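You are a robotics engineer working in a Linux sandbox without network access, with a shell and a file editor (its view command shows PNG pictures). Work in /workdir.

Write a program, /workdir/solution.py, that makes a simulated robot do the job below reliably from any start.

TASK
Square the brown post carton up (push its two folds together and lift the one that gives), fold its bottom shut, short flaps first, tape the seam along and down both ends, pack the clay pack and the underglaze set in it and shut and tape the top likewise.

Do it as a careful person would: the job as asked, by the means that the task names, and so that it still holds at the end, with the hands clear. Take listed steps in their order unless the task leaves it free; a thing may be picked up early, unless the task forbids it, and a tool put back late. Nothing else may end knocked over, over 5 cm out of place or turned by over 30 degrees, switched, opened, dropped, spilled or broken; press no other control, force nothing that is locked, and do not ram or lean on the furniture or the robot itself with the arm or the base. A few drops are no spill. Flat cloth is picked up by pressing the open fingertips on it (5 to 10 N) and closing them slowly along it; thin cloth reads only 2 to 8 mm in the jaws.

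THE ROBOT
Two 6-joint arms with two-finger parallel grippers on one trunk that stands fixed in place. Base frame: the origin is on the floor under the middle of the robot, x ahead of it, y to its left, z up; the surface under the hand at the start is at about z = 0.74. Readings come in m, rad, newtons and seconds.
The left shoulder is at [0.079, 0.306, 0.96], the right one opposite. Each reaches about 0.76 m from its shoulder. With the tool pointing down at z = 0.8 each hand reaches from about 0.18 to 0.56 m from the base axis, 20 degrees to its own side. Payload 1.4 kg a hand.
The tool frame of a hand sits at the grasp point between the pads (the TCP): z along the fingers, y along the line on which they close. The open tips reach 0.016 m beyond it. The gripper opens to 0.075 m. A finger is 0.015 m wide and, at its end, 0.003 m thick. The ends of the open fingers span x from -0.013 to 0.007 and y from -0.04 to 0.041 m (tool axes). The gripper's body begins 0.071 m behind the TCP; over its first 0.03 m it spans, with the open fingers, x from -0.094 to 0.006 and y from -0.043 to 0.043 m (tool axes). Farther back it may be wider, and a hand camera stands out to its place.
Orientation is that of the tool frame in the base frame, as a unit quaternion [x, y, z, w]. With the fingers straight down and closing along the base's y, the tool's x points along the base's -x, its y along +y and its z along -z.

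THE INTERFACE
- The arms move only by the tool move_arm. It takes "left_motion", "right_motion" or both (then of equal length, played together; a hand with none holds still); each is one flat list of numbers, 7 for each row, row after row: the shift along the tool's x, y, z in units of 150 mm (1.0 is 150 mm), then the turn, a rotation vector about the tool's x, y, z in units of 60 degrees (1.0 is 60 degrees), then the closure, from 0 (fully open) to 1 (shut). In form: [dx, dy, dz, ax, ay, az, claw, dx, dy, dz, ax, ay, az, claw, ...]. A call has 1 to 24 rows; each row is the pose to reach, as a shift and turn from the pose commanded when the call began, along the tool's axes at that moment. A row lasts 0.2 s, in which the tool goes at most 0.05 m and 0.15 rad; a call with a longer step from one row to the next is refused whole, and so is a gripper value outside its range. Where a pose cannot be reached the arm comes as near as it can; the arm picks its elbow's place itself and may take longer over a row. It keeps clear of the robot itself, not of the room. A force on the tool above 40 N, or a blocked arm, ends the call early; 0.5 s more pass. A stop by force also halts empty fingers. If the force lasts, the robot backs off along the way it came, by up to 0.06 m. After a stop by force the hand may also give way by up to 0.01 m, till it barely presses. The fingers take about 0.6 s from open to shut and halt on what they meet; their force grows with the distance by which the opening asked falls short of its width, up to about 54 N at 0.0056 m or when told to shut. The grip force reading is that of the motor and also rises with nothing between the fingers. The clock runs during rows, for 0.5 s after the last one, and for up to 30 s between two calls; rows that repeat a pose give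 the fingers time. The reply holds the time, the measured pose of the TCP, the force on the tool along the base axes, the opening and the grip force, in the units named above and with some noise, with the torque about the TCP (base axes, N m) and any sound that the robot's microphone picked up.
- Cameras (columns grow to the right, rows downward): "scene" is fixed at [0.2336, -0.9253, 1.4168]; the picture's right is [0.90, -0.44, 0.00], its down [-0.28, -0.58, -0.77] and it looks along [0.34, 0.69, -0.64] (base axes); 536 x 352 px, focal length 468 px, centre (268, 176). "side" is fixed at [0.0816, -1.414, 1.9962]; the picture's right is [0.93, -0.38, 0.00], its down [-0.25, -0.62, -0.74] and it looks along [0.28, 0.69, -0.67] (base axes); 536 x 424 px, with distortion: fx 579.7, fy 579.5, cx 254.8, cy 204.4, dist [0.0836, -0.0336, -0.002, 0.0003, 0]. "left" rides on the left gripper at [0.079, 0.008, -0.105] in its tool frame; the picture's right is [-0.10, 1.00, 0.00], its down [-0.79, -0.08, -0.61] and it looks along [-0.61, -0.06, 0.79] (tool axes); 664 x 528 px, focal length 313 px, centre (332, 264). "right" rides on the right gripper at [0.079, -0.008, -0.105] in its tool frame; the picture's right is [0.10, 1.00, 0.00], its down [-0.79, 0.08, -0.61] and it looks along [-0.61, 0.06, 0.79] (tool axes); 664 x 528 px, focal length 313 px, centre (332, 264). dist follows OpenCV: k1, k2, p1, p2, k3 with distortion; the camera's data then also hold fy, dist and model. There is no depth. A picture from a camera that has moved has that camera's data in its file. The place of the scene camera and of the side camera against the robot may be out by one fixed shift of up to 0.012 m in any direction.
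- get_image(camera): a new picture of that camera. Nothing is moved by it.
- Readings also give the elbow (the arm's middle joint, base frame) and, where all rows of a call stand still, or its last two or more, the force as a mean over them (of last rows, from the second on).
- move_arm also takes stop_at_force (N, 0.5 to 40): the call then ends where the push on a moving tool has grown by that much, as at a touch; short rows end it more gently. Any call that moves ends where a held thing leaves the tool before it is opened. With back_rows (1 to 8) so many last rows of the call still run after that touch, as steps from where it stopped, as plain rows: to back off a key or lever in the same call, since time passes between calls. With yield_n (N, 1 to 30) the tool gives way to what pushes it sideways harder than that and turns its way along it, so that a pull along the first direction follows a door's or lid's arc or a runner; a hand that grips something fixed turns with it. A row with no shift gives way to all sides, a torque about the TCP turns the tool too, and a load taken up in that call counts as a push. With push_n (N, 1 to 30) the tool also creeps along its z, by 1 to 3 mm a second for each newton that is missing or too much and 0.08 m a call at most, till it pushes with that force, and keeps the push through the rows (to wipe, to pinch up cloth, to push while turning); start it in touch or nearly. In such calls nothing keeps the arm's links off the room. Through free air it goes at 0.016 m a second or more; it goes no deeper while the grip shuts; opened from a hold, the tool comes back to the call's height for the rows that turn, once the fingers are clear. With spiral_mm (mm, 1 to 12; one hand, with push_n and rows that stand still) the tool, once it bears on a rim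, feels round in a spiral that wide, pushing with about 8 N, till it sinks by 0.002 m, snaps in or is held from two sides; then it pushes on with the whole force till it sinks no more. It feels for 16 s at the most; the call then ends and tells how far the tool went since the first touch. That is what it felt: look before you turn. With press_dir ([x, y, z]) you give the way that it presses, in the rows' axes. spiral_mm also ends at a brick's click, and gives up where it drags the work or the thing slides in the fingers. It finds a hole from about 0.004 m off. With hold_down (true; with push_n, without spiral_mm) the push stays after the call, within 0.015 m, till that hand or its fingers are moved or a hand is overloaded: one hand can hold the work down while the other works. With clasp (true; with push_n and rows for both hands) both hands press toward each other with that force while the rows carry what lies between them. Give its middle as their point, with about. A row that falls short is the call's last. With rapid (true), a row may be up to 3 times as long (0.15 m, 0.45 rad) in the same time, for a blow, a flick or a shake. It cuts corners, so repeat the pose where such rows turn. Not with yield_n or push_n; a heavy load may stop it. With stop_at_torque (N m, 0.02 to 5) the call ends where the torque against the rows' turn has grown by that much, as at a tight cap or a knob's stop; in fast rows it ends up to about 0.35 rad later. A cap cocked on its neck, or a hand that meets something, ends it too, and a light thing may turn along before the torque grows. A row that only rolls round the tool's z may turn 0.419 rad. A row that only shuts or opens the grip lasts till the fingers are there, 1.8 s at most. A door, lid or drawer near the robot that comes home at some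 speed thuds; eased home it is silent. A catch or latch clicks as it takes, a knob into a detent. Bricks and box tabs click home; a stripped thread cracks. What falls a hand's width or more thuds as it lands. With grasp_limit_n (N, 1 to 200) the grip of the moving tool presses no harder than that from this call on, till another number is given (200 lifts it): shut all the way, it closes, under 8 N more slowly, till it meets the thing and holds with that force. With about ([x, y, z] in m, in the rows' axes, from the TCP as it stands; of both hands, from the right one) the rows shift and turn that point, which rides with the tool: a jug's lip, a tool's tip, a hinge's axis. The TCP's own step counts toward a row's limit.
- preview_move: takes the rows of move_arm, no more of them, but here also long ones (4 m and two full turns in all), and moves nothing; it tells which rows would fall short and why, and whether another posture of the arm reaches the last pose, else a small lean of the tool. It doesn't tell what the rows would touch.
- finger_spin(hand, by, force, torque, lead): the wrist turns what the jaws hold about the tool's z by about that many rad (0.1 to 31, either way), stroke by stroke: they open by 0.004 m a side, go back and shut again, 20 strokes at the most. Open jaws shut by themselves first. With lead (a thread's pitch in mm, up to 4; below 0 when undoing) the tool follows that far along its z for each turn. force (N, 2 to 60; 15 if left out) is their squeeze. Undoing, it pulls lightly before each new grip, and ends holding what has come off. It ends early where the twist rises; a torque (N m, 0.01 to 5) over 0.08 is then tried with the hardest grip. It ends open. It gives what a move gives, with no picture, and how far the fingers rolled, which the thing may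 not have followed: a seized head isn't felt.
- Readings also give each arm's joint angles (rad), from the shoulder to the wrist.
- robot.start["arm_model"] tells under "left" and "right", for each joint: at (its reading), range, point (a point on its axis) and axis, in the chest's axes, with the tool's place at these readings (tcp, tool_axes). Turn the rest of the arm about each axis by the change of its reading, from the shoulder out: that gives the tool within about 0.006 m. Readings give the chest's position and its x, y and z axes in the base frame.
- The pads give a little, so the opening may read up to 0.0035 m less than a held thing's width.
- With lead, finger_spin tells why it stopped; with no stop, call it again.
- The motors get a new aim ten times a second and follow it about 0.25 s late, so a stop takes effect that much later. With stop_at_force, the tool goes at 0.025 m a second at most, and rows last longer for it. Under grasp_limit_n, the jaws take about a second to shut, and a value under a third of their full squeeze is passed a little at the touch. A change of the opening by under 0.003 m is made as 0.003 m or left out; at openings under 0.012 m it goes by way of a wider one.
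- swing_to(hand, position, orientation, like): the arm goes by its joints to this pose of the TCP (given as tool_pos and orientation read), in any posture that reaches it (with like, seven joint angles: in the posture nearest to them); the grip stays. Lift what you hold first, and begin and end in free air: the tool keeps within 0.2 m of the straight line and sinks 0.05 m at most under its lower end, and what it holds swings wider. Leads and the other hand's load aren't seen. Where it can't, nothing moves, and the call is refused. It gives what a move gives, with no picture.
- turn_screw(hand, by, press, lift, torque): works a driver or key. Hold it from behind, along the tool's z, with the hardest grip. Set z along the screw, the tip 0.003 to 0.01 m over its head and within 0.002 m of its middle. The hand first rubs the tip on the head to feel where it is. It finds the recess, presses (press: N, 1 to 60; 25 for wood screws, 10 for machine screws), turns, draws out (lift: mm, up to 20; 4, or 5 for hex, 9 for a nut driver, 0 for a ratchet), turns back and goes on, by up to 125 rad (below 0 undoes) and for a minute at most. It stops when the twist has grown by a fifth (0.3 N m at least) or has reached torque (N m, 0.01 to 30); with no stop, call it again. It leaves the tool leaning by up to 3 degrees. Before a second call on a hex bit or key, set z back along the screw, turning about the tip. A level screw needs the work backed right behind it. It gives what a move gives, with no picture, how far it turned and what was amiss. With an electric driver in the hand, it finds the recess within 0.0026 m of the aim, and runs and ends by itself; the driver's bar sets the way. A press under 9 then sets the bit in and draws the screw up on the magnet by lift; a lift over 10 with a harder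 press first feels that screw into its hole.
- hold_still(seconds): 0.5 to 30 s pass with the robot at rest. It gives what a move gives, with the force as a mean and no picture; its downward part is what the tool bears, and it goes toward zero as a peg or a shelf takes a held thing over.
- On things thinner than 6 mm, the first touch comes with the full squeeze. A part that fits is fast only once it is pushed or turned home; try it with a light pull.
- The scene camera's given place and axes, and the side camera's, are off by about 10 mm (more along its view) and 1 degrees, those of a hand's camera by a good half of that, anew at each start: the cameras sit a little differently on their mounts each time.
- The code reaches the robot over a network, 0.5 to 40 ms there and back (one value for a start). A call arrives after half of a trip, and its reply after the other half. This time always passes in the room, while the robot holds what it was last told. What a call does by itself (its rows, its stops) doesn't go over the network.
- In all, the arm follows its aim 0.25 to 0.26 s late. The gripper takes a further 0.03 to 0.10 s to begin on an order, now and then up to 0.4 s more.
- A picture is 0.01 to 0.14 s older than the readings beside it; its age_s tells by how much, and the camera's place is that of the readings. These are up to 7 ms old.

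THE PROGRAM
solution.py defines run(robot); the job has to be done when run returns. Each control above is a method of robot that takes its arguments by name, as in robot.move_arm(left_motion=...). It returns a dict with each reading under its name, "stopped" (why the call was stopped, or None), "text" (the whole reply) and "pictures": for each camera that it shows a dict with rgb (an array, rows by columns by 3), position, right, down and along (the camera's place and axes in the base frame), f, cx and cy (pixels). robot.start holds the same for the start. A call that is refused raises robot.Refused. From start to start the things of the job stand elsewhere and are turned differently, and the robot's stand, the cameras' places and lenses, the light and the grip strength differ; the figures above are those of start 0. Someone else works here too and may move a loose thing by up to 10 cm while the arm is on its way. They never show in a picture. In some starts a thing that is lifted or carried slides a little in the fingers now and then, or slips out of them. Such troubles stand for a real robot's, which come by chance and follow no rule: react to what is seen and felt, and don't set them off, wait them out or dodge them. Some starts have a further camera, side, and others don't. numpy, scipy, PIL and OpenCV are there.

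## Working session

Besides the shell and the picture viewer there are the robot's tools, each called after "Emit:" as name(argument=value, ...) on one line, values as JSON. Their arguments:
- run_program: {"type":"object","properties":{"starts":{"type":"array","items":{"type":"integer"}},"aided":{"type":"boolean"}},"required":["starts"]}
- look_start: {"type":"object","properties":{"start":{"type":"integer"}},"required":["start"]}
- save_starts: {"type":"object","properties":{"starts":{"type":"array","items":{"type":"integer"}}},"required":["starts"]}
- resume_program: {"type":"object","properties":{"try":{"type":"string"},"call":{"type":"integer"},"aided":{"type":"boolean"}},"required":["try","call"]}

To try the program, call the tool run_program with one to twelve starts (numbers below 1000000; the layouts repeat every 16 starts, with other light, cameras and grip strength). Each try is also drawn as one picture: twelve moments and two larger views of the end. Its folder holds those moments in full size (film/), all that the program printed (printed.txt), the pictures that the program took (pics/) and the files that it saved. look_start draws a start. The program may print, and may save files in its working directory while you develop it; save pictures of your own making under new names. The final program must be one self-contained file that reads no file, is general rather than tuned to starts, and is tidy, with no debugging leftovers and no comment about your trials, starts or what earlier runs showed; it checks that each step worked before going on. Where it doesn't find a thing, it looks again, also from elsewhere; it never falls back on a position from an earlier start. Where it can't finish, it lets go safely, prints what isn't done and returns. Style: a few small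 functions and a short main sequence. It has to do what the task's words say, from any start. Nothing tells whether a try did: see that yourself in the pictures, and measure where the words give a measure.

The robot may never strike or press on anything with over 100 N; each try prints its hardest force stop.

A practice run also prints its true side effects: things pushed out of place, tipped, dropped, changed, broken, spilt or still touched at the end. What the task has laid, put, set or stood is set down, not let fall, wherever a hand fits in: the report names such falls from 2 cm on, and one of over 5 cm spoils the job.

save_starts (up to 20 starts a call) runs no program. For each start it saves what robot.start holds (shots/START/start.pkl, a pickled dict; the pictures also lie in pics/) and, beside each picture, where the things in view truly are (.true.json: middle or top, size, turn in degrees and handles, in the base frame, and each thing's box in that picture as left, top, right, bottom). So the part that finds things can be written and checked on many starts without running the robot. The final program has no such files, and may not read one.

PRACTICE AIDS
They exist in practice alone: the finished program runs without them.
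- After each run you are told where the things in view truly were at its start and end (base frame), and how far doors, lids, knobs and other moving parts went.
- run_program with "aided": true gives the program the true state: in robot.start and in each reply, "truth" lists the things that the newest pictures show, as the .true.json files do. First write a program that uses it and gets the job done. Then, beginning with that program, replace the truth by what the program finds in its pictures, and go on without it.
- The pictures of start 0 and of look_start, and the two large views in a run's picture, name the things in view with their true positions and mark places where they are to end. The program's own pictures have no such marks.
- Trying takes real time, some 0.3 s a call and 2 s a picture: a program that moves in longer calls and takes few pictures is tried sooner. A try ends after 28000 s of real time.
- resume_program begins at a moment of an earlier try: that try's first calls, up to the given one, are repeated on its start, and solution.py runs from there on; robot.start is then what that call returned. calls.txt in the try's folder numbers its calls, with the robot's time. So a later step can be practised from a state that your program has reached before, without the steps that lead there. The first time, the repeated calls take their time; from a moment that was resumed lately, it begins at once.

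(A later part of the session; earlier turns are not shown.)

```bash
cd /workdir/src; cat p5_hands.py p6_square.py
```

```text
# ---------------------------------------------------------------- handling

def poke(arm, p, pitch=rad(58)):
    """The tool pose with the fingertips at p, pointing down and away from the shoulder."""
    out = unit((p - arm.base[:3, 3]) * [1, 1, 0])
    return tip(p, np.cos(pitch) * out - np.sin(pitch) * Z, -Z)


def raised(T, height):
    return moved(T, max(height - put(T, TIPS)[2], 0) * Z)


def travel(bot, goals, height):
    """Take the hands up to a height, across, and down to their poses."""
    bot.move({arm: [raised(arm.T, height)] for arm in goals})
    bot.swing({arm: arm.reach(raised(T, height)) for arm, T in goals.items()})
    bot.move({arm: [T] for arm, T in goals.items()})


def lift_off(bot, arms, height=0.12):
    bot.move({arm: [moved(arm.T, height * Z)] for arm in arms})


def touch_down(bot, goals):
    """Lower the fingertips till they rest on what lies at their poses; give the poses where they do."""
    bot.settle({arm: moved(T, 0.008 * Z) for arm, T in goals.items()}, step=0.02)
    bot.move({arm: [moved(T, -0.007 * Z)] for arm, T in goals.items()}, step=0.005)
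    return {arm: moved(T, (put(arm.T, TIPS) - put(T, TIPS)) * Z) for arm, T in goals.items()}


def steer(bot, start, end, points, press):
    """Press fingertips on points of a thing and slide it over the table from one frame to another."""
    def poses(part):
        return {arm: poke(arm, put(blend(start, end, part), np.array(p))) for arm, p in points.items()}

    for arm in points:
        arm.claw = 1.0
    travel(bot, {arm: moved(T, 0.03 * Z) for arm, T in poses(0).items()}, max(p[2] for p in points.values()) + 0.1)
    touch_down(bot, poses(0))
    bot.move({arm: [T] for arm, T in poses(0).items()}, {arm: -press * Z for arm in points})
    for part in np.linspace(0.25, 1, 4):
        ways = {arm: [poses(part - 0.125)[arm], T] for arm, T in poses(part).items()}
        pulls = {arm: press * (0.4 * unit(put(b, TIPS) - put(a, TIPS)) - Z) for arm, (a, b) in ways.items()}
        bot.move(ways, pulls, step=0.012)
    lift_off(bot, points)


def clearance(bot, T, other):
    """How far the open hand stays from another pack, and from the furniture beside the table."""
    fingers = np.array([[x, y, 0] for x in (-0.015, 0.007) for y in (-0.043, 0.043)])
    bulk = np.array([[0.1, 0, -0.105], *([x, y, -0.075] for x in (-0.1, 0.01) for y in (-0.1, 0.1))])
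    beside = (put(T, bulk) - [bot.front + 0.23, bot.left_edge - 0.01, 0.11]) * [-1, -1, 1]
    return min((abs(put(inv(other.T) @ T, fingers)) - other.size / 2)[:, :2].max(1).min(), beside.max(1).min())


def best_grasp(arm, pack, grasps):
    """The grasp that is in reach, upright and clear of other things."""
    other = next(p for p in arm.bot.packs if p is not pack)
    return max(grasps, key=lambda G: min(arm.margin(pack.T @ G), 0.05) * 4 - 0.3 * (1 + G[2, 2])
               - abs(put(G, TIPS)[0]) + 15 * min(clearance(arm.bot, pack.T @ G, other), 0.008))


def pick(arm, thing, grasp):
    """Take a thing off the table."""
    bot, arm.claw, before = arm.bot, 0.0, thing.T
    travel(bot, {arm: moved(thing.T @ grasp, 0.1 * Z)}, 0.24)
    thing.sure = False
    if not thing.fit([View(arm)], [0.02, 0.02, 0.006, 0, 0, 0.3]) or not near(before, thing.T, 0.025, rad(15)):
        raise Trouble(f"the {thing.name} is no longer where it was")
    thing.T = thing.rested(thing.T)
    T = thing.T @ grasp
    bot.settle({arm: moved(T, 0.045 * Z)})
    bot.settle({arm: T}, step=0.015)
    if arm.short_of(T) > 0.008:
        raise Trouble(f"the fingers did not get round the {thing.name}")
    arm.grip(1.0, thing.squeeze)
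    thing.width = arm.width
    if abs(thing.width - abs(grasp[:3, 1]) @ thing.size) > 0.007:
        arm.grip(0.0)
        raise Trouble(f"the {thing.name} is not in the fingers")
    arm.holds, thing.hand = thing, grasp @ screw(between(T, arm.T) * [1, 0, 1, 0, 1, 0])
    arm.load = thing.weight, inv(thing.hand)[:3, 3]
    arm.move(moved(arm.T, 0.05 * Z), step=0.02)


def set_down(arm, place, claw=0.0):
    """Lower the held thing to a pose and let go of it."""
    bot, thing = arm.bot, arm.holds
    T = place @ thing.hand
    bot.settle({arm: moved(T, 0.02 * Z)}, step=0.02)
    if arm.short_of(moved(T, 0.02 * Z)) > 0.012:
        raise Trouble(f"something is in the way of the {thing.name}")
    arm.load = 0.0, TIPS
    arm.move(moved(T, -0.004 * Z), step=0.006)
    arm.move(arm.T)
    arm.grip(claw)
    arm.holds, thing.T, thing.sure = None, place, True
    arm.move(moved(arm.T, -0.08 * place[:3, :3] @ unit(thing.hand[:3, 2] * [0, 1, 1])), step=0.015)


def carry(arm, place, height, claw=0.0):
    """Take the held thing to a place on the table."""
    travel(arm.bot, {arm: moved(place @ arm.holds.hand, 0.05 * Z)}, height)
    set_down(arm, place, claw)
    lift_off(arm.bot, [arm])


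def withdraw(bot):
    """Get both hands up and free, whatever they were doing; what they hold goes back to its place."""
    for arm in bot.arms[::-1]:
        with suppress(Trouble):
            if arm.holds:
                arm.grip(1.0, arm.holds.squeeze)
            if arm.holds and arm.width > arm.holds.width - 0.006:
                arm.move(raised(moved(arm.T, 0.15 * Z), 0.27), step=0.025)
                carry(arm, arm.holds.T, 0.24)
        arm.holds, arm.load = None, (0.0, TIPS)
        with suppress(Trouble):
            arm.grip(min(arm.claw, 0.7))
        with suppress(Trouble):
            back = arm.T @ pose(-0.04 * Z)
            arm.move(raised(back, 0.1), raised(back, 0.29), step=0.025)


def until(bot, done, act, check, what, tries=4):
    """Act and check till it is done."""
    for _ in range(tries):
        if done():
            return
        try:
            act()
        except Trouble as trouble:
            print(f"{what}: {trouble}")
            withdraw(bot)
        check()
    if not done():
        raise Trouble(f"{what} did not work")


# ---------------------------------------------------------------- making room and squaring up

def flat_spot(bot):
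    return level([max(0.47, bot.front + 0.15), max(bot.gun.T[1, 3] + 0.44, -0.025), 0], -np.pi / 2)


def berths(bot):
    """The two places in the table's near left corner where the packs wait, lying crosswise."""
    return [level([bot.front + depth, min(bot.left_edge - 0.065, 0.33), 0], np.pi / 2) for depth in (0.055, 0.15)]


def parked(bot, pack):
    return abs(wrap(heading(pack.T) - np.pi / 2, np.pi)) < rad(15) and any(norm((B - pack.T)[:2, 3]) < 0.025 for B in berths(bot))


def camera_left(pack, place):
    """The place, or the same turned end for end, so that the hand which holds the pack has its camera to the left."""
    return max(place, place @ level(0 * Z, np.pi), key=lambda P: (P @ pack.hand)[1, 0])


def park(bot, pack):
    """Move a pack to a berth; from out of reach, first draw it nearer."""
    arm, other = bot.left, next(p for p in bot.packs if p is not pack)
    grasp = best_grasp(arm, pack, pack.grasps(8, 15, 25, 35))
    if arm.margin(pack.T @ grasp) < -0.05:
        nearer = 0.11 * unit((arm.base[:3, 3] - pack.T[:3, 3]) * [1, 1, 0])
        return steer(bot, pack.T, moved(pack.T, nearer), {arm: pack.size * Z / 2 - 0.06 * nearer @ pack.T[:3, :3]}, 4.5)
    berth = max(berths(bot), key=lambda B: norm((B - other.T)[:2, 3]))
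    pick(arm, pack, grasp)
    carry(arm, camera_left(pack, moved(berth, pack.size * Z / 2)), 0.07)


def make_room(bot):
    """Put the packs aside and slide the flat carton to where both hands reach it."""
    carton, spot = bot.carton, flat_spot(bot)
    for pack in sorted(bot.packs, key=lambda p: -p.T[1, 3]):
        until(bot, lambda: parked(bot, pack), lambda: park(bot, pack), lambda: look(bot, pack),
              f"moving the {pack.name} aside", 5)
    look(bot, carton)
    points = {bot.left: [-0.06, -0.02, 0.007], bot.right: [0.2, -0.02, 0.011]}
    until(bot, lambda: near(carton.frame, spot, 0.025, rad(7)), lambda: steer(bot, carton.frame, spot, points, 5),
          lambda: look(bot, carton), "sliding the carton into reach")


def lift_fold(bot, furthest, seconds):
    """Hold the left fold's layer down by its flap, lift the right fold and push it toward the left one."""
    left, right, F = bot.left, bot.right, bot.carton.frame

    def holder(v, z):
        return F @ tip([0.02, v, z], [0.1, 0.66, -0.75], -X)

    def lifter(u, z):
        return F @ tip([u, -0.025, z], [-0.55, 0.3, -0.75], -Y)

    def arc(angle):
        return lifter(0.11 + 0.13 * np.cos(angle) + 0.005 * np.sin(angle), 0.003 + 0.125 * np.sin(angle) - 0.01 * np.cos(angle))

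    left.claw = right.claw = 1.0
    travel(bot, {left: holder(-0.14, 0.03), right: lifter(0.278, 0.03)}, 0.22)
    rest = touch_down(bot, {left: holder(-0.14, 0), right: lifter(0.278, 0)})
    zl, zr = (put(rest[arm], TIPS)[2] for arm in bot.arms)
    for v in np.linspace(-0.138, -0.118, 5):
        bot.settle({left: holder(v, zl + 0.0045)})
    left.move(holder(-0.118, zl + 0.0015), force=-9 * Z)
    bot.settle({right: lifter(0.275, zr + 0.001)})
    right.move(lifter(0.245, zr + 0.001), step=0.005)
    way = [arc(angle) for angle in np.linspace(rad(10), furthest, 14)]
    right.move(*way, step=0.01)
    see(bot, 'over')
    bot.wait(seconds)
    right.move(*way[:4:-1], lifter(0.28, 0.12), step=0.02)
    left.move(holder(-0.125, 0.015), holder(-0.18, 0.06), step=0.015)
    bot.move({arm: [raised(arm.T, 0.24)] for arm in bot.arms})


def square_up(bot):
    """Open the carton into a tube. Folded card springs back, so it is bent well past square."""
    carton, furthest = bot.carton, rad(138)

    def bend():
        nonlocal furthest
        if carton.joints[carton.WALL] > rad(60):
            furthest = min(furthest + rad(89) - carton.joints[carton.WALL], rad(155))
        lift_fold(bot, furthest, 20)
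        carton.joints[carton.WALL] = rad(85)

    until(bot, lambda: carton.joints[carton.WALL] > rad(86), bend, lambda: look(bot, carton, [0.6]), "squaring the carton up", 6)
```

```bash
cd /workdir/src; cat p7_fold.py p8_tape.py p9_pack.py
```

```text
# ---------------------------------------------------------------- turning over and folding

def work_spot(bot, y):
    return level([max(0.45, bot.front + 0.1), y + min(bot.left_edge - 0.305, 0), 0], -np.pi / 2)


def tilt(angle):
    """The turn about u that tips a thing away from the robot."""
    return pose(0 * Z, rot(-angle * X))


def lying(carton):
    return abs(carton.T[2, 2]) > 0.5


def pinch(arm, grasp):
    """Take a flap between the fingers."""
    arm.claw = 0.0
    travel(arm.bot, {arm: grasp @ pose(-0.06 * Z)}, 0.3)
    arm.bot.settle({arm: grasp}, step=0.015)
    arm.grip(1.0)
    see(arm.bot, f'pinch {arm.width}')
    if not 0.0005 < arm.width < 0.007:
        arm.grip(0.0)
        raise Trouble("the flap is not in the fingers")


def lift_by_flap(bot, spot):
    """Pinch a long flap and take the carton to a spot, where it stands with that flap up."""
    arm, carton = bot.right, bot.carton
    upright = inv(carton.frame) @ carton.T
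    first, last, rest = rad(18), rad(77), np.pi / 2
    if not lying(carton):
        upright, first = tilt(-rest) @ upright, last
    upright[:3, 3] = 0

    def place(frame, angle):
        return carton.rested(frame @ tilt(angle) @ upright)

    def hand(T, bend=0):
        return T @ inv(upright) @ pose([0.01, -0.1, 0.0765]) @ tilt(bend) @ tip(0 * Z, [-0.57, 0.82, 0], X)

    landed = place(spot, rest)
    pinch(arm, hand(carton.T, first - rest * (first == last)))
    way = [moved(hand(place(blend(carton.frame, spot, part), first + part * (last - first))), 0.01 * Z)
           for part in np.linspace(0, 1, 9)]
    carton.T = landed
    arm.move(*way, step=0.012)
    see(bot, 'hung')
    bot.settle({arm: hand(landed, last - rest)}, step=0.006)
    see(bot, 'down')
    arm.grip(0.5)
    arm.move(arm.T @ pose(-0.06 * Z), step=0.015)


def clasp_over(bot, splay=rad(17)):
    """Clasp the standing carton by its end walls and lay it down with its shut end away from the robot."""
    carton, spot = bot.carton, moved(work_spot(bot, -0.02), 0.025 * X)
    upright = pose(0 * Z, (inv(carton.frame) @ carton.T)[:3, :3])
    grip = inv(upright) @ pose(-0.045 * Y) @ tilt(rad(15))
    way = [carton.rested(blend(carton.frame, spot, min(1, 2 * part)) @ tilt(part * np.pi / 2) @ upright)
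           for part in np.linspace(0, 1, 10)]

    def hand(arm, T, gap=0.113):
        return T @ grip @ tip(arm.side * gap * X, [-arm.side * np.cos(splay), np.sin(splay), 0], -Y)

    squeeze = {arm: -8 * arm.side * spot[:3, 0] for arm in bot.arms}
    bot.left.claw = bot.right.claw = 0.3
    travel(bot, {arm: hand(arm, way[0], 0.16) for arm in bot.arms}, 0.26)
    bot.settle({arm: hand(arm, way[0], 0.122) for arm in bot.arms}, step=0.015)
    bot.move({arm: [hand(arm, way[0])] for arm in bot.arms}, squeeze, step=0.005)
    see(bot, 'clasp')
    carton.T = way[-1]
    bot.move({arm: [hand(arm, moved(T, 0.04 * Z)) for T in way] for arm in bot.arms}, squeeze, step=0.012)
    see(bot, 'turned')
    bot.move({arm: [hand(arm, moved(carton.T, 0.003 * Z))] for arm in bot.arms}, squeeze, step=0.005)
    see(bot, 'lowered')
    bot.move({arm: [hand(arm, carton.T, 0.12)] for arm in bot.arms}, step=0.004)
    bot.move({arm: [hand(arm, moved(carton.T, up * Z), 0.17) for up in (0, 0.15)] for arm in bot.arms}, step=0.02)


def stand_up(bot, spot, top_up):
    """Stand the carton on a spot, with its top or its bottom up."""
    carton, before = bot.carton, bot.carton.T

    def right_way_up():
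        return not lying(carton) and carton.top_up == top_up

    def turn():
        nonlocal before
        before = carton.T
        if lying(carton) or right_way_up():
            lift_by_flap(bot, spot)
        else:
            clasp_over(bot)

    until(bot, lambda: right_way_up() and near(carton.frame, spot, 0.03, rad(8)), turn,
          lambda: look(bot, carton, [0.05], [carton.T, before]), "standing the carton up", 7)


def fold_short(bot):
    """Fold both short flaps in, and press them far into the carton so that they stay."""
    F = bot.carton.lid

    def hands(*points):
        return {arm: [F @ tip([arm.side * (0.11 - inward), 0, up], [-arm.side * np.cos(pitch), 0, -np.sin(pitch)], -Z)
                      for inward, up, pitch in points] for arm in bot.arms}

    arc = [(0.06 * np.sin(a) - 0.008 * np.cos(a), 0.003 + 0.06 * np.cos(a) + 0.008 * np.sin(a), rad(38) + 0.2 * a)
           for a in rad(np.arange(-30, 91, 15))]
    plunge = (0.04, -0.045, rad(68)), (0.035, -0.068, rad(68))
    bot.left.claw = bot.right.claw = 0.2
    travel(bot, {arm: T for arm, (T,) in hands((-0.06, 0.06, rad(35))).items()}, F[2, 3] + 0.12)
    bot.move(hands(*arc), step=0.012)
    see(bot, 'short 90')
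    bot.move(hands(*plunge), step=0.012)
    see(bot, 'short in')
    bot.wait(20)
    bot.move(hands(plunge[0], (0.04, 0.04, rad(68)), (-0.03, 0.13, rad(50))), step=0.02)
    bot.carton.joints[bot.carton.upper[1::2]] = rad(88)


def fold_long(bot):
    """Bend the far long flap in by a pinch; while that hand holds the carton, push the near one in."""
    left, right, carton = bot.left, bot.right, bot.carton
    F, push, brace = moved(work_spot(bot, -0.02), carton.lid[2, 3] * Z), 3 * X, -8 * Z
    start = carton.joints[carton.long_flaps[1]]

    def holder(part):
        hinge = blend(carton.lid, F, min(1, 2 * part)) @ pose([0, 0.0755, 0.002]) @ tilt(-start - part * (rad(78) - start))
        return hinge @ tip([0.082, 0, 0.04], [-0.9, 0, -0.42], Z)

    def pusher(angle, gap=0):
        out = 0.078 - 0.057 * np.sin(angle) + (0.005 + gap) * np.cos(angle)
        return F @ tip([0, -out, 0.007 + 0.057 * np.cos(angle) + gap * np.sin(angle)], [0.7, 0.38, -0.75], -Z)

    pinch(right, holder(0))
    right.move(holder(0.25), holder(0.5), force=-2 * Z, step=0.01)
    right.move(holder(0.75), holder(1), force=brace, step=0.01)
    see(bot, 'far')
    left.claw = 1.0
    travel(bot, {left: pusher(0, 0.025)}, F[2, 3] + 0.13)
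    for angle in rad(np.minimum(np.arange(0, 111, 10), 94)):
        bot.move({left: [pusher(angle)], right: [holder(1)]}, {left: push, right: brace - push * [1, 1, 0]}, step=0.012)
        push, brace = push + 0.7 * left.spring(pusher(angle)), brace + 0.3 * right.spring(holder(1)) * [1, 1, 0]
        push *= min(1, 13 / norm(push))
    see(bot, f'near {push.round()} {brace.round()}')
    bot.wait(15)
    left.move(pusher(rad(60)), pusher(rad(30), 0.01), moved(pusher(rad(30), 0.02), 0.08 * Z), step=0.012)
    right.move(holder(0.6), step=0.01)
    right.grip(0.6)
    right.move(right.T @ pose(-0.06 * Z), step=0.015)
    lift_off(bot, [right])
    carton.T = F @ inv(carton.lid) @ carton.T
    carton.joints[carton.long_flaps] = rad(46)


def bends(flaps):
    """How unsure the carton's joints are when these flaps have been moved."""
    spread = np.r_[0.05, np.zeros(8)]
    spread[flaps] = 0.4
    return spread


def shut_flaps(bot):
    carton = bot.carton
    short, long = carton.upper[1::2], carton.long_flaps
    until(bot, lambda: carton.joints[short].min() > rad(70), lambda: fold_short(bot),
          lambda: look(bot, carton, bends(short)), "folding the short flaps")
    ck(bot, 'short')
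    until(bot, lambda: carton.joints[long].min() > rad(36), lambda: fold_long(bot),
          lambda: look(bot, carton, bends(long)), "folding the long flaps")


# ---------------------------------------------------------------- taping

def across_handle(roll, lean, way, x=-0.085, depth=0.015):
    """A tool pose across the gun's handle, in the gun's frame."""
    return pose([x, -0.0165, 0], rot(roll * X)) @ tip(-depth * Z, [np.sin(lean), 0, -np.cos(lean)], way * X)


def shift_gun(bot, goal):
    """Take the gun as near to a pose as the wrist allows. If it is not lying on its side plate, roll it that way."""
    arm, gun, yaws = bot.right, bot.gun, range(0, 360, 10)
    grasps = [across_handle(roll, lean, way) for roll in rad([0, 90, 180, 270]) for lean in rad([0, 20, 35] + [55] * int(gun.T[2, 0] < -0.5)) for way in (1, -1)]
    if gun.flat:
        places = [goal @ level(0 * Z, rad(yaw)) for yaw in yaws]
    else:
        lies = gun.lain(-90, -48, yaws) + gun.lain(180, 0, [55]) if gun.T[2, 2] < -0.7 else gun.lain(25 * np.sign(gun.T[2, 1]), 0, yaws)
        places = [moved(T, bench(bot)[:3, 3] * [1, 1, 0] + [0.03, 0.04, 0]) for T in lies]

    def ease(choice):
        G, P = choice
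        fitting = -0.1 * norm(between(goal, P)) if gun.flat else 0.2 * (P @ G)[:2, 2] @ [0.8, 0.6]
        return 2 * min(arm.margin(gun.T @ G), 0.05) + min(arm.margin(P @ G), 0.08) - 0.1 * (gun.T @ G)[2, 2] + fitting

    grasp, place = max(((G, P) for G in grasps if (gun.T @ G)[2, 2] < -0.6 for P in places), key=ease)
    pick(arm, gun, grasp)
    carry(arm, place, *((0.07, 0.0) if gun.flat else (0.28, 0.33)))
    gun.sure = place[2, 2] > 0.99


def bench(bot):
    """Where the gun lies between two strips."""
    return level([max(0.47, bot.front + 0.14), max(bot.gun.home[1, 3] - 0.05, -0.48), 0.029], rad(45))


def lay_gun(bot, goal):
    gun = bot.gun
    look(bot, gun)
    until(bot, lambda: near(gun.T, goal, 0.03, rad(14)), lambda: shift_gun(bot, goal), lambda: look(bot, gun),
          "laying the tape gun in its place", 8)


def tidy_gun(bot):
    lay_gun(bot, bot.gun.home)


def hold_seam(bot):
    """Press both long flaps down near their left end."""
    left, carton, F = bot.left, bot.carton, bot.carton.lid
    angles = np.minimum(carton.joints[carton.long_flaps], np.pi / 2)
    slit, spring = 0.038 * np.diff(np.sin(angles))[0], np.cos(angles.mean()) * Z

    def over(height):
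        return F @ tip([-0.068, -slit * min(height / 0.05, 1), height], [0.82, 0, -0.57], -Z)

    left.claw = 0.0
    travel(bot, {left: over(0.1)}, F[2, 3] + 0.12)
    bot.settle({left: over(0.08)})
    left.move(over(0.04), force=-5.5 * spring, step=0.01)
    left.claw = 0.3
    left.move(over(0.01), over(0.002), force=-18 * spring, step=0.01)
    left.move(over(0.002), force=-13 * Z)
    see(bot, 'held')
    _, aside, up = put(inv(F) @ left.T, TIPS)
    if abs(aside) > 0.02 or up > 0.019:
        raise Trouble("the long flaps did not go down")


def roll_tape(bot):
    """Roll tape up the right end wall and along the seam to beyond its middle, and tear it off."""
    (left, arm), gun, F = bot.arms, bot.gun, bot.carton.lid
    hold, low = left.T, -0.048 if bot.carton.top_up else -0.06

    def roller(u, up, lean):
        R = rot(-rad(lean) * Y) @ np.column_stack([-Z, X, -Y])
        return F @ pose([u, 0, up], R) @ pose(-gun.ROLLER) @ gun.hand

    def roll(push, *points):
        """Move the roller while it pushes with a force that the left hand takes up; give where it has got to."""
        if bot.heard_snap:
            raise Trouble("the tape tore too early")
        forces = {arm: F[:3, :3] @ push, left: F[:3, :3] @ [-0.7 * push[0], 0, -13]}
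        bot.move({arm: [roller(*p) for p in points], left: [hold] * len(points)}, forces, step=0.008)
        rep(bot, f'{np.round(push, 1)} {np.round(points[-1][:2], 3)}')
        return put(inv(F) @ arm.T @ inv(gun.hand), gun.ROLLER)

    aside, lift, bot.heard_snap = roller(0.22, 0.07 - F[2, 3], -10), 0.3, False
    bot.swing({arm: arm.reach(aside)})
    bot.settle({arm: roller(0.15, low, -10)})
    roll([0, 0, 0], (0.128, low, -10))
    wall = roll([-4, 0, 0], (0.12, low, -10))[0]
    for up in -0.035, -0.022, -0.015:
        lift += 50 * (up - roll([-4, 0, lift], (wall, up, -4))[2])
    roll([-1, 0, 0], (wall + 0.006, 0.0, 0), (wall - 0.006, 0.013, 3))
    roll([-1, 0, -5], (wall - 0.008, 0.0115, 6))
    roll([-1, 0, -5], (0.06, 0.0115, 16), (-0.008, 0.0115, 13))
    roll([0, 0, 0], (-0.012, 0.06, 12), (0, 0.13, 10))
    arm.move(roller(0.22, 0.08, 0), aside)


def lay_strip(bot):
    arm, gun, carton = bot.right, bot.gun, bot.carton
    shut_flaps(bot)
    lay_gun(bot, bench(bot))
    hold_seam(bot)
    pick(arm, gun, across_handle(0, rad(20), 1, -0.0645, 0.02))
    arm.move(raised(arm.T, 0.09))
    roll_tape(bot)
    carton.joints[carton.upper] = np.pi / 2
    carry(arm, gun.T, 0.09)
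    bot.left.move(moved(bot.left.T, 0.03 * Z), moved(bot.left.T, 0.12 * Z), step=0.015)


def taped(carton):
    """Whether the last pictures show tape on the seam from its middle to the right end, and down that end."""
    def contrast(view, points):
        across = put(carton.lid, np.array([[[u, v, up] for v in (-0.05, -0.008, 0.008, 0.05)] for u, up in points]))
        tones = sample(view.tone, view.project(across))
        return tones[:, 1:3] - tones[:, ::3].mean(1, keepdims=True)

    seam, end = [[u, 0] for u in np.arange(0, 0.1, 0.01)], [[0.113, -down] for down in np.arange(0.01, 0.041, 0.005)]
    along = [contrast(view, seam)[..., 0].min(1) > 0.12 for view in carton.views]
    down = [norm(contrast(view, end), axis=2).min(1) > 0.07 for view in carton.views if view.arm.name == "right"]
    return min(np.any(along, 0).mean(), np.any(down, 0).mean()) > 0.8


def turn_round(bot, spot):
    """Slide the carton half a turn round, by fingertips on two corners of its upper face."""
    carton = bot.carton
    goal = spot if heading(carton.T) > 0 else spot @ level(0 * Z, np.pi)
    foot = lambda: level(carton.lid[:3, 3] * [1, 1, 0], heading(carton.T))

    def stroke():
        rest = wrap(heading(goal) - heading(carton.T) - 2) + 2
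        start, end = foot(), level(spot[:3, 3], heading(carton.T) + min(rest, rad(95)))
        corners = [np.array([u, v, 0]) for u in (-0.092, 0.092) for v in (-0.057, 0.057)]
        corner = max(corners, key=lambda p: put(blend(start, end, 0.5), p)[1])
        steer(bot, start, end, {arm: -arm.side * corner + carton.lid[2, 3] * Z for arm in bot.arms}, 6 if carton.top_up else 4)
        carton.T = end @ inv(start) @ carton.T

    until(bot, lambda: near(foot(), goal, 0.025, rad(9)), stroke, lambda: look(bot, carton), "turning the carton round", 6)


def tape_half(bot, loose):
    """Lay a strip over the right end. While the long flaps are loose, they spring up again if it fails."""
    carton = bot.carton

    def check():
        look(bot, carton)
        if loose and not taped(carton):
            carton.joints[carton.long_flaps] = rad(55)
            look(bot, carton, bends(carton.long_flaps))

    until(bot, lambda: taped(carton), lambda: lay_strip(bot), check, "taping", 6)
    carton.joints[carton.upper] = np.pi / 2
    ck(bot, f'strip{int(carton.top_up)}')


def tape_seam(bot):
    """Tape from the right end to past the middle, turn the carton round, and do the same again."""
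    tape_half(bot, loose=True)
    turn_round(bot, work_spot(bot, -0.02))
    tape_half(bot, loose=False)


# ---------------------------------------------------------------- packing

def stow(bot, pack, v):
    """Lower a pack into the carton along a long wall. The hand only fits in with its camera to the left."""
    arm, F = bot.left, bot.carton.frame
    if not parked(bot, pack):
        return park(bot, pack)
    pick(arm, pack, best_grasp(arm, pack, [G for G in pack.grasps(8) if abs(put(G, TIPS)[0]) < 0.001]))
    place = camera_left(pack, F @ pose([0.014, v, 0.007 + pack.size[2] / 2]) @ tilt(-2.5 * v))
    travel(bot, {arm: moved(place @ pack.hand, 0.2 * Z)}, 0.22)
    bot.settle({arm: moved(place @ pack.hand, 0.18 * Z)})
    see(bot, 'above')
    set_down(arm, place, 1 - (pack.width + 0.012) / 0.075)
    see(bot, 'in')
    arm.move(moved(arm.T, 0.17 * Z), step=0.02)


def inside(bot, pack):
    """Look down into the carton, twice if need be, and tell whether the pack is there."""
    arm, F = bot.left, bot.carton.frame
    floor = put(F, np.stack(np.meshgrid(np.arange(-0.1, 0.1, 0.005), np.arange(-0.065, 0.065, 0.005), [0.04]), -1)[:, :, 0])
    arm.claw = 0.0
    for u in -0.02, 0.06:
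        bot.swing({arm: arm.reach(F @ tip([u, 0, 0.23], [-4 * u, 0, -1], -X))})
        view = View(arm)
        view.keep = 1
        print('inside', share([view], [pack.mask(view)], floor).mean())
        if share([view], [pack.mask(view)], floor).mean() > 0.02:
            return True
    return False


def pack_in(bot, pack, v):
    def check():
        look(bot, bot.carton)
        pack.packed = inside(bot, pack)
        if not pack.packed:
            look(bot, pack)

    pack.packed = False
    look(bot, pack)
    until(bot, lambda: pack.packed, lambda: stow(bot, pack, v), check, f"packing the {pack.name}", 5)


def fill(bot):
    for pack, v in zip(bot.packs, (-0.03, 0.032)):
        pack_in(bot, pack, v)


def bottom_up(bot):
    stand_up(bot, work_spot(bot, -0.03), top_up=False)


def turn_over(bot):
    stand_up(bot, work_spot(bot, 0.02), top_up=True)


STEPS = [("finding the things", get_bearings), ("making room", make_room), ("squaring the carton up", square_up),
         ("standing it bottom up", bottom_up), ("folding its bottom shut", shut_flaps), ("taping its bottom", tape_seam),
         ("turning it over", turn_over), ("packing it", fill), ("folding its top shut", shut_flaps),
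         ("taping its top", tape_seam), ("putting the tape gun back", tidy_gun)]


def run(robot):
    bot = Bot(robot)
    for k, (_, step) in enumerate(STEPS):
        try:
            step(bot)
        except Trouble as trouble:
            print(f"Stopped: {trouble}. Not done: {', '.join(what for what, _ in STEPS[k:])}.")
            withdraw(bot)
            return
    with suppress(Trouble):
        bot.swing({arm: HOME for arm in bot.arms})
    print("The carton is packed, shut and taped.")
```

```bash
cd /workdir/src; cat p3_vision.py p4_find.py
```

```text
# ---------------------------------------------------------------- fitting shapes to pictures

GRID = np.stack(np.meshgrid(np.arange(0.15, 0.85, 0.004), np.arange(-0.9, 0.6, 0.004), [0], indexing="ij"), -1)[:, :, 0]


def sample(image, at, mode=cv2.INTER_LINEAR):
    return cv2.remap(image, at.astype(np.float32), None, mode)


def share(views, masks, points):
    """For each point, the share of the pictures that have it in their mask."""
    hits = seen = 0.0
    for view, mask in zip(views, masks):
        at = view.project(points)
        hits, seen = hits + sample(mask & view.free, at, cv2.INTER_NEAREST), seen + sample(view.free, at, cv2.INTER_NEAREST)
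    return hits / np.maximum(seen, min(len(views), 2))


def block(low, high):
    """The six faces of a box."""
    corners = np.array([[(low, high)[i >> k & 1][k] for k in range(3)] for i in range(8)], float)
    return corners[[[0, 2, 3, 1], [4, 5, 7, 6], [0, 1, 5, 4], [2, 6, 7, 3], [0, 4, 6, 2], [1, 3, 7, 5]]]


def sides(faces):
    return np.stack([faces, np.roll(faces, -1, 1)], 2).reshape(-1, 2, 3)


def hidden(points, faces, eye):
    """Which points lie behind one of the faces."""
    a, b = faces[:, 1] - faces[:, 0], faces[:, 3] - faces[:, 0]
    M = inv(np.stack([a, b, np.cross(a, b)], 2))
    start, way = np.einsum("fij,fj->fi", M, eye - faces[:, 0]), np.einsum("fij,pj->pfi", M, points - eye)
    t = -start[:, 2] / (way[..., 2] + 1e-12)
    inside = (abs(start[:, :2] + t[..., None] * way[..., :2] - 0.5) < 0.5).all(2)
    return (inside & (t > 0) & (t < 1 - 0.002 / norm(points - eye, axis=1)[:, None])).any(1)


def nearest_edges(view, points, along, reach):
    """Where the picture has an edge across from each point, its normal, its weight, and whether it is in view."""
    at = view.project(points)
    way = unit(view.project(points + 0.01 * along) - at + 1e-9)
    normal, s = way[:, ::-1] * [1, -1], np.arange(-reach - 1.5, reach + 2)
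    line = at[:, None] + s[:, None] * normal[:, None]
    step = norm(np.diff(sum(sample(view.tone, line + k * way[:, None]) for k in (-2, 0, 2)) / 3, axis=1), axis=2)
    a, b, c, s = step[:, :-2], step[:, 1:-1], step[:, 2:], s[2:-1] - 0.5
    peak = (b >= a) & (b >= c)
    best = np.arange(len(at)), (peak * np.minimum(b, 0.12) * np.exp(-(s / reach)**2)).argmax(1)
    shift = (s + np.clip(0.5 * (a - c) / np.minimum(a - 2 * b + c, -1e-6), -0.5, 0.5))[best]
    in_view = sample(view.free, line, cv2.INTER_NEAREST).min(1)
    return at + shift[:, None] * normal, normal, in_view * (peak * np.clip(b / 0.04 - 0.25, 0, 1))[best], in_view


class Marks:
    """Points on a thing's edges, each paired with the nearest edge in the pictures."""

    def __init__(self, thing, views, T, joints, reach):
        ends, faces = put(T, thing.edges(joints)), put(T, thing.faces(joints))
        counts = np.maximum(norm(ends[:, 1] - ends[:, 0], axis=1) / 0.006, 1).astype(int)
        self.thing, self.views, self.edge = thing, views, np.repeat(np.arange(len(counts)), counts)
        self.part = np.concatenate([(np.arange(n) + 0.5) / n for n in counts])[:, None]
        points, along = self.points(T, joints), (ends[:, 1] - ends[:, 0])[self.edge]
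        self.shown = [~hidden(points, faces, view.C[:3, 3]) for view in views]
        self.at, self.normals, self.weights, self.in_view = map(np.concatenate, zip(*(
            nearest_edges(view, points[k], along[k], reach) for view, k in zip(views, self.shown))))

    def points(self, T, joints):
        a, b = put(T, self.thing.edges(joints))[self.edge].swapaxes(0, 1)
        return a + self.part * (b - a)

    def misses(self, T, joints):
        points = self.points(T, joints)
        at = np.vstack([view.project(points[k]) for view, k in zip(self.views, self.shown)])
        return ((at - self.at) * self.normals).sum(1)


class Thing:
    """A thing with a pose T, the angles of its joints, and a body of four-sided faces."""
    joints, least_fill, least_sharp, sure = np.zeros(0), 0.4, 0.35, True

    @property
    def middle(self):
        return put(self.T, self.painted(self.joints)).mean((0, 1))

    def painted(self, joints):
        """The faces that have the thing's colour."""
        return self.faces(joints)

    def rests(self):
        """The ways in which the thing may lie after a fall."""
        return []

    def adopt(self, T, joints):
        self.T, self.joints, self.sure = T, joints, True

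    def rested(self, T):
        """The pose let down onto the table."""
        return moved(T, -put(T, self.faces(self.joints))[..., 2].min() * Z)

    def edges(self, joints):
        return sides(self.faces(joints))

    def changed(self, x):
        """The pose and the joints after a shift, a turn about the middle and a change of the joints."""
        return pose(self.T[:3, 3] + x[:3], rot(x[3:6]) @ self.T[:3, :3]), self.joints + x[6:]

    def mask(self, view):
        return cv2.morphologyEx(view.mask(self.colour), cv2.MORPH_CLOSE, np.ones((9, 9)))

    def cover(self, x, views, masks):
        """How many pixels of the silhouettes have the thing's colour, and how many there are."""
        T, joints = self.changed(x)
        faces, hits, area = put(T, self.painted(joints)), 0, 1
        for view, (mask, free) in zip(views, masks):
            inside = np.zeros_like(mask)
            for face in ((view.project(faces) - 1) / 3 * 16).astype(np.int32):
                cv2.fillConvexPoly(inside, face, 1, shift=4)
            hits, area = hits + cv2.countNonZero(inside & mask), area + cv2.countNonZero(inside & free)
        return hits, area

    def overlap(self, views, masks, spread):
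        """The change that lays the silhouettes best on the thing's colour."""
        def score(x):
            hits, area = self.cover(x, views, masks)
            return hits - 0.6 * self.least_fill * area - 3 * norm(x / (spread + 1e-9))**2

        rng, x = np.random.default_rng(0), 0 * spread
        best = score(x)
        for size in np.geomspace(1, 0.02, 200 * np.count_nonzero(spread)):
            trial = np.clip(x + size * spread * rng.normal(size=len(x)) * (rng.random(len(x)) < 0.5), -2.5 * spread, 2.5 * spread)
            if (better := score(trial)) > best:
                x, best = trial, better
        return x

    def snap(self, views, start, spread):
        """The change that lays the edges best on those of the pictures, and the share that then fit."""
        def misses(x):
            return marks.misses(*self.changed(start + x * spread))

        x = 0 * start
        for reach in (8, 5, 3, 2):
            marks = Marks(self, views, *self.changed(start + x * spread), reach)
            x = solve(misses, x, 0.1 * marks.weights, [reach / 4] * 4)
        return start + x * spread, marks.weights @ (abs(misses(x)) < 1.5) / (marks.in_view.sum() + 20)

    def fit(self, views, spread=(0.02, 0.02, 0, 0, 0, 0.3)):
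        """Fit the thing to the pictures near where it is thought to be; tell whether it is there."""
        spread = np.pad(spread, (0, 6 + len(self.joints) - len(spread)))
        few, fits = views[::len(views) // 12 | 1], []
        masks = [((self.mask(view) & view.free)[1::3, 1::3], view.free[1::3, 1::3]) for view in few]
        for start in 0 * spread, self.overlap(few, masks, spread):
            x, sharp = self.snap(views, start, spread / 3)
            fits.append((np.divide(*self.cover(x, few, masks)), sharp, x))
        self.filled, self.sharp, x = max(fits, key=lambda fit: fit[0] + fit[1])
        if self.filled < self.least_fill or self.sharp < self.least_sharp:
            return False
        self.T, self.joints = self.changed(x)
        return True

    def seek(self, views, table, guesses):
        """The guessed poses, moved to where the pictures show most of the thing's colour on the table."""
        masks, poses = [self.mask(view) for view in views], []
        for T in guesses:
            middle = put(T @ inv(self.T), self.middle)
            votes = cv2.GaussianBlur(share(views, masks, GRID + middle * Z) * table, (0, 0), self.radius / 0.004)
            poses.append(moved(T, GRID.reshape(-1, 3)[votes.argmax()] - middle * [1, 1, 0]))
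        return poses


class Pack(Thing):
    radius, squeeze = 0.02, 25

    def __init__(self, name, size, colour, weight):
        self.name, self.size, self.colour, self.weight = name, np.array(size), colour, weight
        self.T = pose(size[2] / 2 * Z)

    def adopt(self, T, joints):
        """A pack on its side counts as a narrower and taller one."""
        if T[2, 2] < 0.5:
            self.size = self.size[[0, 2, 1]]
        super().adopt(level(T[:3, 3], heading(T)), joints)

    def faces(self, joints):
        return block(-self.size / 2, self.size / 2)

    def rests(self):
        return [self.rested(level(0 * Z, yaw) @ pose(0 * Z, rot(roll * X))) for roll in rad([0, 90]) for yaw in rad([0, 60, 120])]

    def mask(self, view):
        mask = cv2.morphologyEx(view.mask(self.colour), cv2.MORPH_OPEN, np.ones((3, 3)))
        label = view.mask(WHITE) & cv2.dilate(mask, np.ones((25, 25)))
        mask = cv2.morphologyEx(mask | label, cv2.MORPH_CLOSE, np.ones((19, 19)))
        for patch in cv2.findContours(mask, cv2.RETR_EXTERNAL, cv2.CHAIN_APPROX_SIMPLE)[0]:
            cv2.fillConvexPoly(mask, cv2.convexHull(patch), 1)
        return mask

    def grasps(self, *tilts):
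        """Tool poses across the pack, in its frame, that lean so many degrees toward the camera."""
        return [level(0 * Z, turn) @ tip([shift, 0, self.size[2] / 2 - 0.024], rot(-rad(tilt) * Y) @ -Z, -X)
                for turn in (0, np.pi) for tilt in tilts for shift in (0, -0.015, 0.015)]


def ring(radius, z):
    """Points round the tape gun's axle."""
    return np.array([[0.035, 0.0085, z] + radius * rot(turn * Z) @ X for turn in rad(np.arange(0, 360, 18))])


def disc(points):
    return points.reshape(4, -1, 3).swapaxes(0, 1)


class Gun(Thing):
    """The tape gun: x runs from the red handle to the roller, z along the axle from the side plate to the red hub."""
    name, colour, radius, weight, squeeze = "tape gun", RED, 0.04, 4.1, 200
    least_fill, least_sharp, size = 0.65, 0.45, np.array([0.123, 0.022, 0.035])
    ROLLER, HANDLE = np.array([0.1415, -0.0505, 0]), block([-0.155, -0.027, -0.016], [-0.032, -0.006, 0.016])
    PLATE = np.array([[[-0.039, 0.02, -0.029], [0.067, 0.021, -0.029], [0.15, -0.058, -0.029], [-0.039, -0.037, -0.029]]])
    HUB, RIMS = ring(0.037, 0.027), np.array([ring(0.0545, 0.025), ring(0.0545, -0.025)])
    BODY = np.vstack([HANDLE, PLATE, *map(disc, RIMS), np.hstack([sides(RIMS[:1]), sides(RIMS[1:])[:, ::-1]])])
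    EDGES = np.vstack([sides(faces) for faces in (HANDLE, PLATE, RIMS, HUB[None])])

    def __init__(self):
        self.T = pose(0.029 * Z)

    @property
    def flat(self):
        return self.T[2, 2] > 0.7

    def faces(self, joints):
        return self.BODY

    def edges(self, joints):
        return self.EDGES

    def painted(self, joints):
        return np.vstack([self.HANDLE, disc(self.HUB)]) if self.flat else self.HANDLE

    def lain(self, roll, slope, yaws):
        """Poses on the table, rolled about the handle and with the roller sloping up."""
        return [self.rested(pose(0 * Z, rot(rad(yaw) * Z) @ rot(-rad(slope) * Y) @ rot(rad(roll) * X))) for yaw in yaws]

    def rests(self):
        return [T for lie in ((0, 0), (180, 0), (90, 7), (-90, 21), (-90, -48)) for T in self.lain(*lie, range(0, 360, 45))]


class Carton(Thing):
    """The carton: x along the seam, y along the tube, z across it.

    Its joints are the angle between two walls, the four bottom flaps (toward -y) and the four top flaps.
    Of each four, the first and third are the long ones.
    """
    name, colour, radius, least_fill, least_sharp = "carton", CARD, 0.08, 0.88, 0.3
    WALL, BOTTOM, TOP = 0, np.arange(1, 5), np.arange(5, 9)

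    def __init__(self):
        self.T, self.joints = level(0.078 * Z, -np.pi / 2), np.r_[rad(2), np.zeros(8)]

    @property
    def frame(self):
        """The frame of u, v and up, on the table under the carton."""
        return level(self.T[:3, 3] * [1, 1, 0], wrap(heading(self.T) + np.pi / 2, np.pi) - np.pi / 2)

    @property
    def lid(self):
        """The same axes, in the middle of the standing carton's upper face."""
        return level(put(self.T, 0.075 * np.cos(self.joints[0]) * X) + 0.0535 * Z, heading(self.frame))

    @property
    def top_up(self):
        return self.T[2, 1] > 0

    @property
    def upper(self):
        """The joints of the flaps that point up."""
        return self.TOP if self.top_up else self.BOTTOM

    @property
    def long_flaps(self):
        """Of these, the near and the far long one."""
        return self.upper[[0, 2] if self.T[0, 2] > 0 else [2, 0]]

    def faces(self, joints):
        slant = np.cos(joints[0]) * X + np.sin(joints[0]) * Z
        ways = np.array([X, slant, -X, -slant])[:, None]
        out = ways[..., ::-1] * [1, 0, -1]
        corners = np.cumsum([[-0.11, 0, -0.075], 0.22 * X, 0.15 * slant, -0.22 * X, -0.15 * slant], 0)
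        lines = np.stack([corners[:-1], corners[1:]], 1) + 0.003 * out + 0.0015 * ways * [[-1], [1]]
        half = np.array([0.0505, 0.047, 0.0505, 0.047])[:, None, None] * Y
        faces = [np.hstack([lines - half, (lines + half)[:, ::-1]])]
        for end, angles in ((-1, joints[self.BOTTOM]), (1, joints[self.TOP])):
            cos, sin = np.cos(angles)[:, None, None], np.sin(angles)[:, None, None]
            hinge = lines + end * half + 0.003 * (ways * [[1], [-1]] + (cos - 1) * out + sin * end * Y)
            faces.append(np.hstack([hinge, (hinge + 0.0762 * (cos * end * Y - sin * out))[:, ::-1]]))
        return np.vstack(faces)


def find_table(bot, views):
    """Learn the table's grey in each camera, and where its edges are."""
    for arm in bot.arms:
        spots = [(view, view.project(GRID[60:110:2, 60:280:2])) for view in views if view.arm is arm]
        colours = np.vstack([sample(view.rgb, at)[sample(view.free, at) > 0] for view, at in spots])
        arm.grey = np.median(colours[colours[:, 2] > 0.85 * colours[:, 0]], 0)
    top = (share(views, [view.mask(GREY) for view in views], GRID) > 0.6).astype(np.uint8)
    _, parts, sizes, _ = cv2.connectedComponentsWithStats(cv2.morphologyEx(top, cv2.MORPH_OPEN, np.ones((3, 3))))
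    top = (parts > 0) & (sizes[parts, -1] > 600)
    bot.front = GRID[top.sum(1) > 50, 0, 0].min()
    x, y, _ = GRID.transpose(2, 0, 1)
    ys = y[0, (top & (x < bot.front + 0.25)).sum(0) > 12]
    bot.left_edge = ys.max()
    bot.table = (x > bot.front) & (x < bot.front + 0.4) & (y > min(ys.min(), ys.max() - 1.1)) & (y < ys.max())


def match(thing, views, guesses, spread, sharp=0):
    """Take the best fit from some guessed poses; tell whether there is one."""
    found, before = [], (thing.T, thing.joints)
    for thing.T in guesses:
        if thing.fit(views, spread) and thing.sharp > sharp:
            found.append((thing.filled + thing.sharp, thing.T, thing.joints))
        thing.T, thing.joints = before
    if found:
        thing.adopt(*max(found, key=lambda fit: fit[0])[1:])
    return bool(found)


def find(thing, views, guesses, bends=()):
    if not match(thing, views, guesses, [0.045, 0.045, 0, 0, 0, 0.6, *bends]):
        raise Trouble(f"the {thing.name} was not found")


def take_in(bot, views):
    """Learn the arms' errors, the table and the places of the things from the survey's pictures."""
    bot.carton, bot.gun = Carton(), Gun()
    bot.packs = [Pack("clay pack", [0.1, 0.052, 0.034], GREEN, 3), Pack("underglaze set", [0.12, 0.045, 0.036], PURPLE, 1.5)]
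    calibration, found = Calibration(bot, views), []
    find_table(bot, views)
    for things, yaws in ([bot.carton], [-90]), ([bot.gun, *bot.packs], [0, 30, 120, 240]):
        for thing in things:
            find(thing, views, thing.seek(views, bot.table, [level(thing.T[:3, 3], yaw) for yaw in rad(yaws)]))
        found += things
        for reach in 5, 3:
            calibration.refine(found, [Marks(thing, views, thing.T, thing.joints, reach) for thing in found], reach / 4)
    bot.gun.home = bot.gun.T


def get_bearings(bot):
    for turn in 0, -0.1, 0.1:
        try:
            return take_in(bot, survey(bot, turn))
        except Trouble as trouble:
            print(f"looking round: {trouble}")
    raise Trouble("the things were not found")


EYES = (0.28, 0.25, 0.31), (0.42, 0.3, 0.33), (0.24, 0.15, 0.36)


def gaze(arm, target, eye):
    """The joint angles from which the hand's camera sees the target, from high up on its own side."""
    eye = np.array([eye[0], -arm.side * np.clip(eye[1] - arm.side * target[1], 0.15, 0.5), eye[2]])
    way = unit(target - eye)
    return arm.reach(tip(eye, way + 0.2 * unit(np.cross(way, np.cross(way, Z))), -Z))


def look(bot, thing, bends=(), guesses=()):
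    """Find a thing anew, first where it should be, then on the whole table; bends tell how unsure its joints are."""
    thing.views, guesses, middle = [], guesses or [thing.T], thing.middle
    arms = [arm for arm in bot.arms if -arm.side * middle[1] > -0.1 - 2 * thing.radius]

    def glance(arms, target, eye):
        for arm in arms:
            arm.claw = 0.0
        with suppress(Trouble):
            bot.swing({arm: gaze(arm, target, eye) for arm in arms})
        thing.views += [View(arm) for arm in arms]

    def search():
        find(thing, thing.views, guesses + thing.seek(thing.views, bot.table, thing.rests() or guesses), bends)

    for eye in EYES:
        glance(arms, middle, eye)
        if thing.sure and match(thing, thing.views, guesses, [0.02, 0.02, 0, 0, 0, 0.3, *bends], 0.42):
            return
    with suppress(Trouble):
        return search()
    for y, eye in zip((0.25, 0, -0.25), EYES):
        glance(bot.arms, np.array([bot.front + 0.2, y, 0]), eye)
    search()
```

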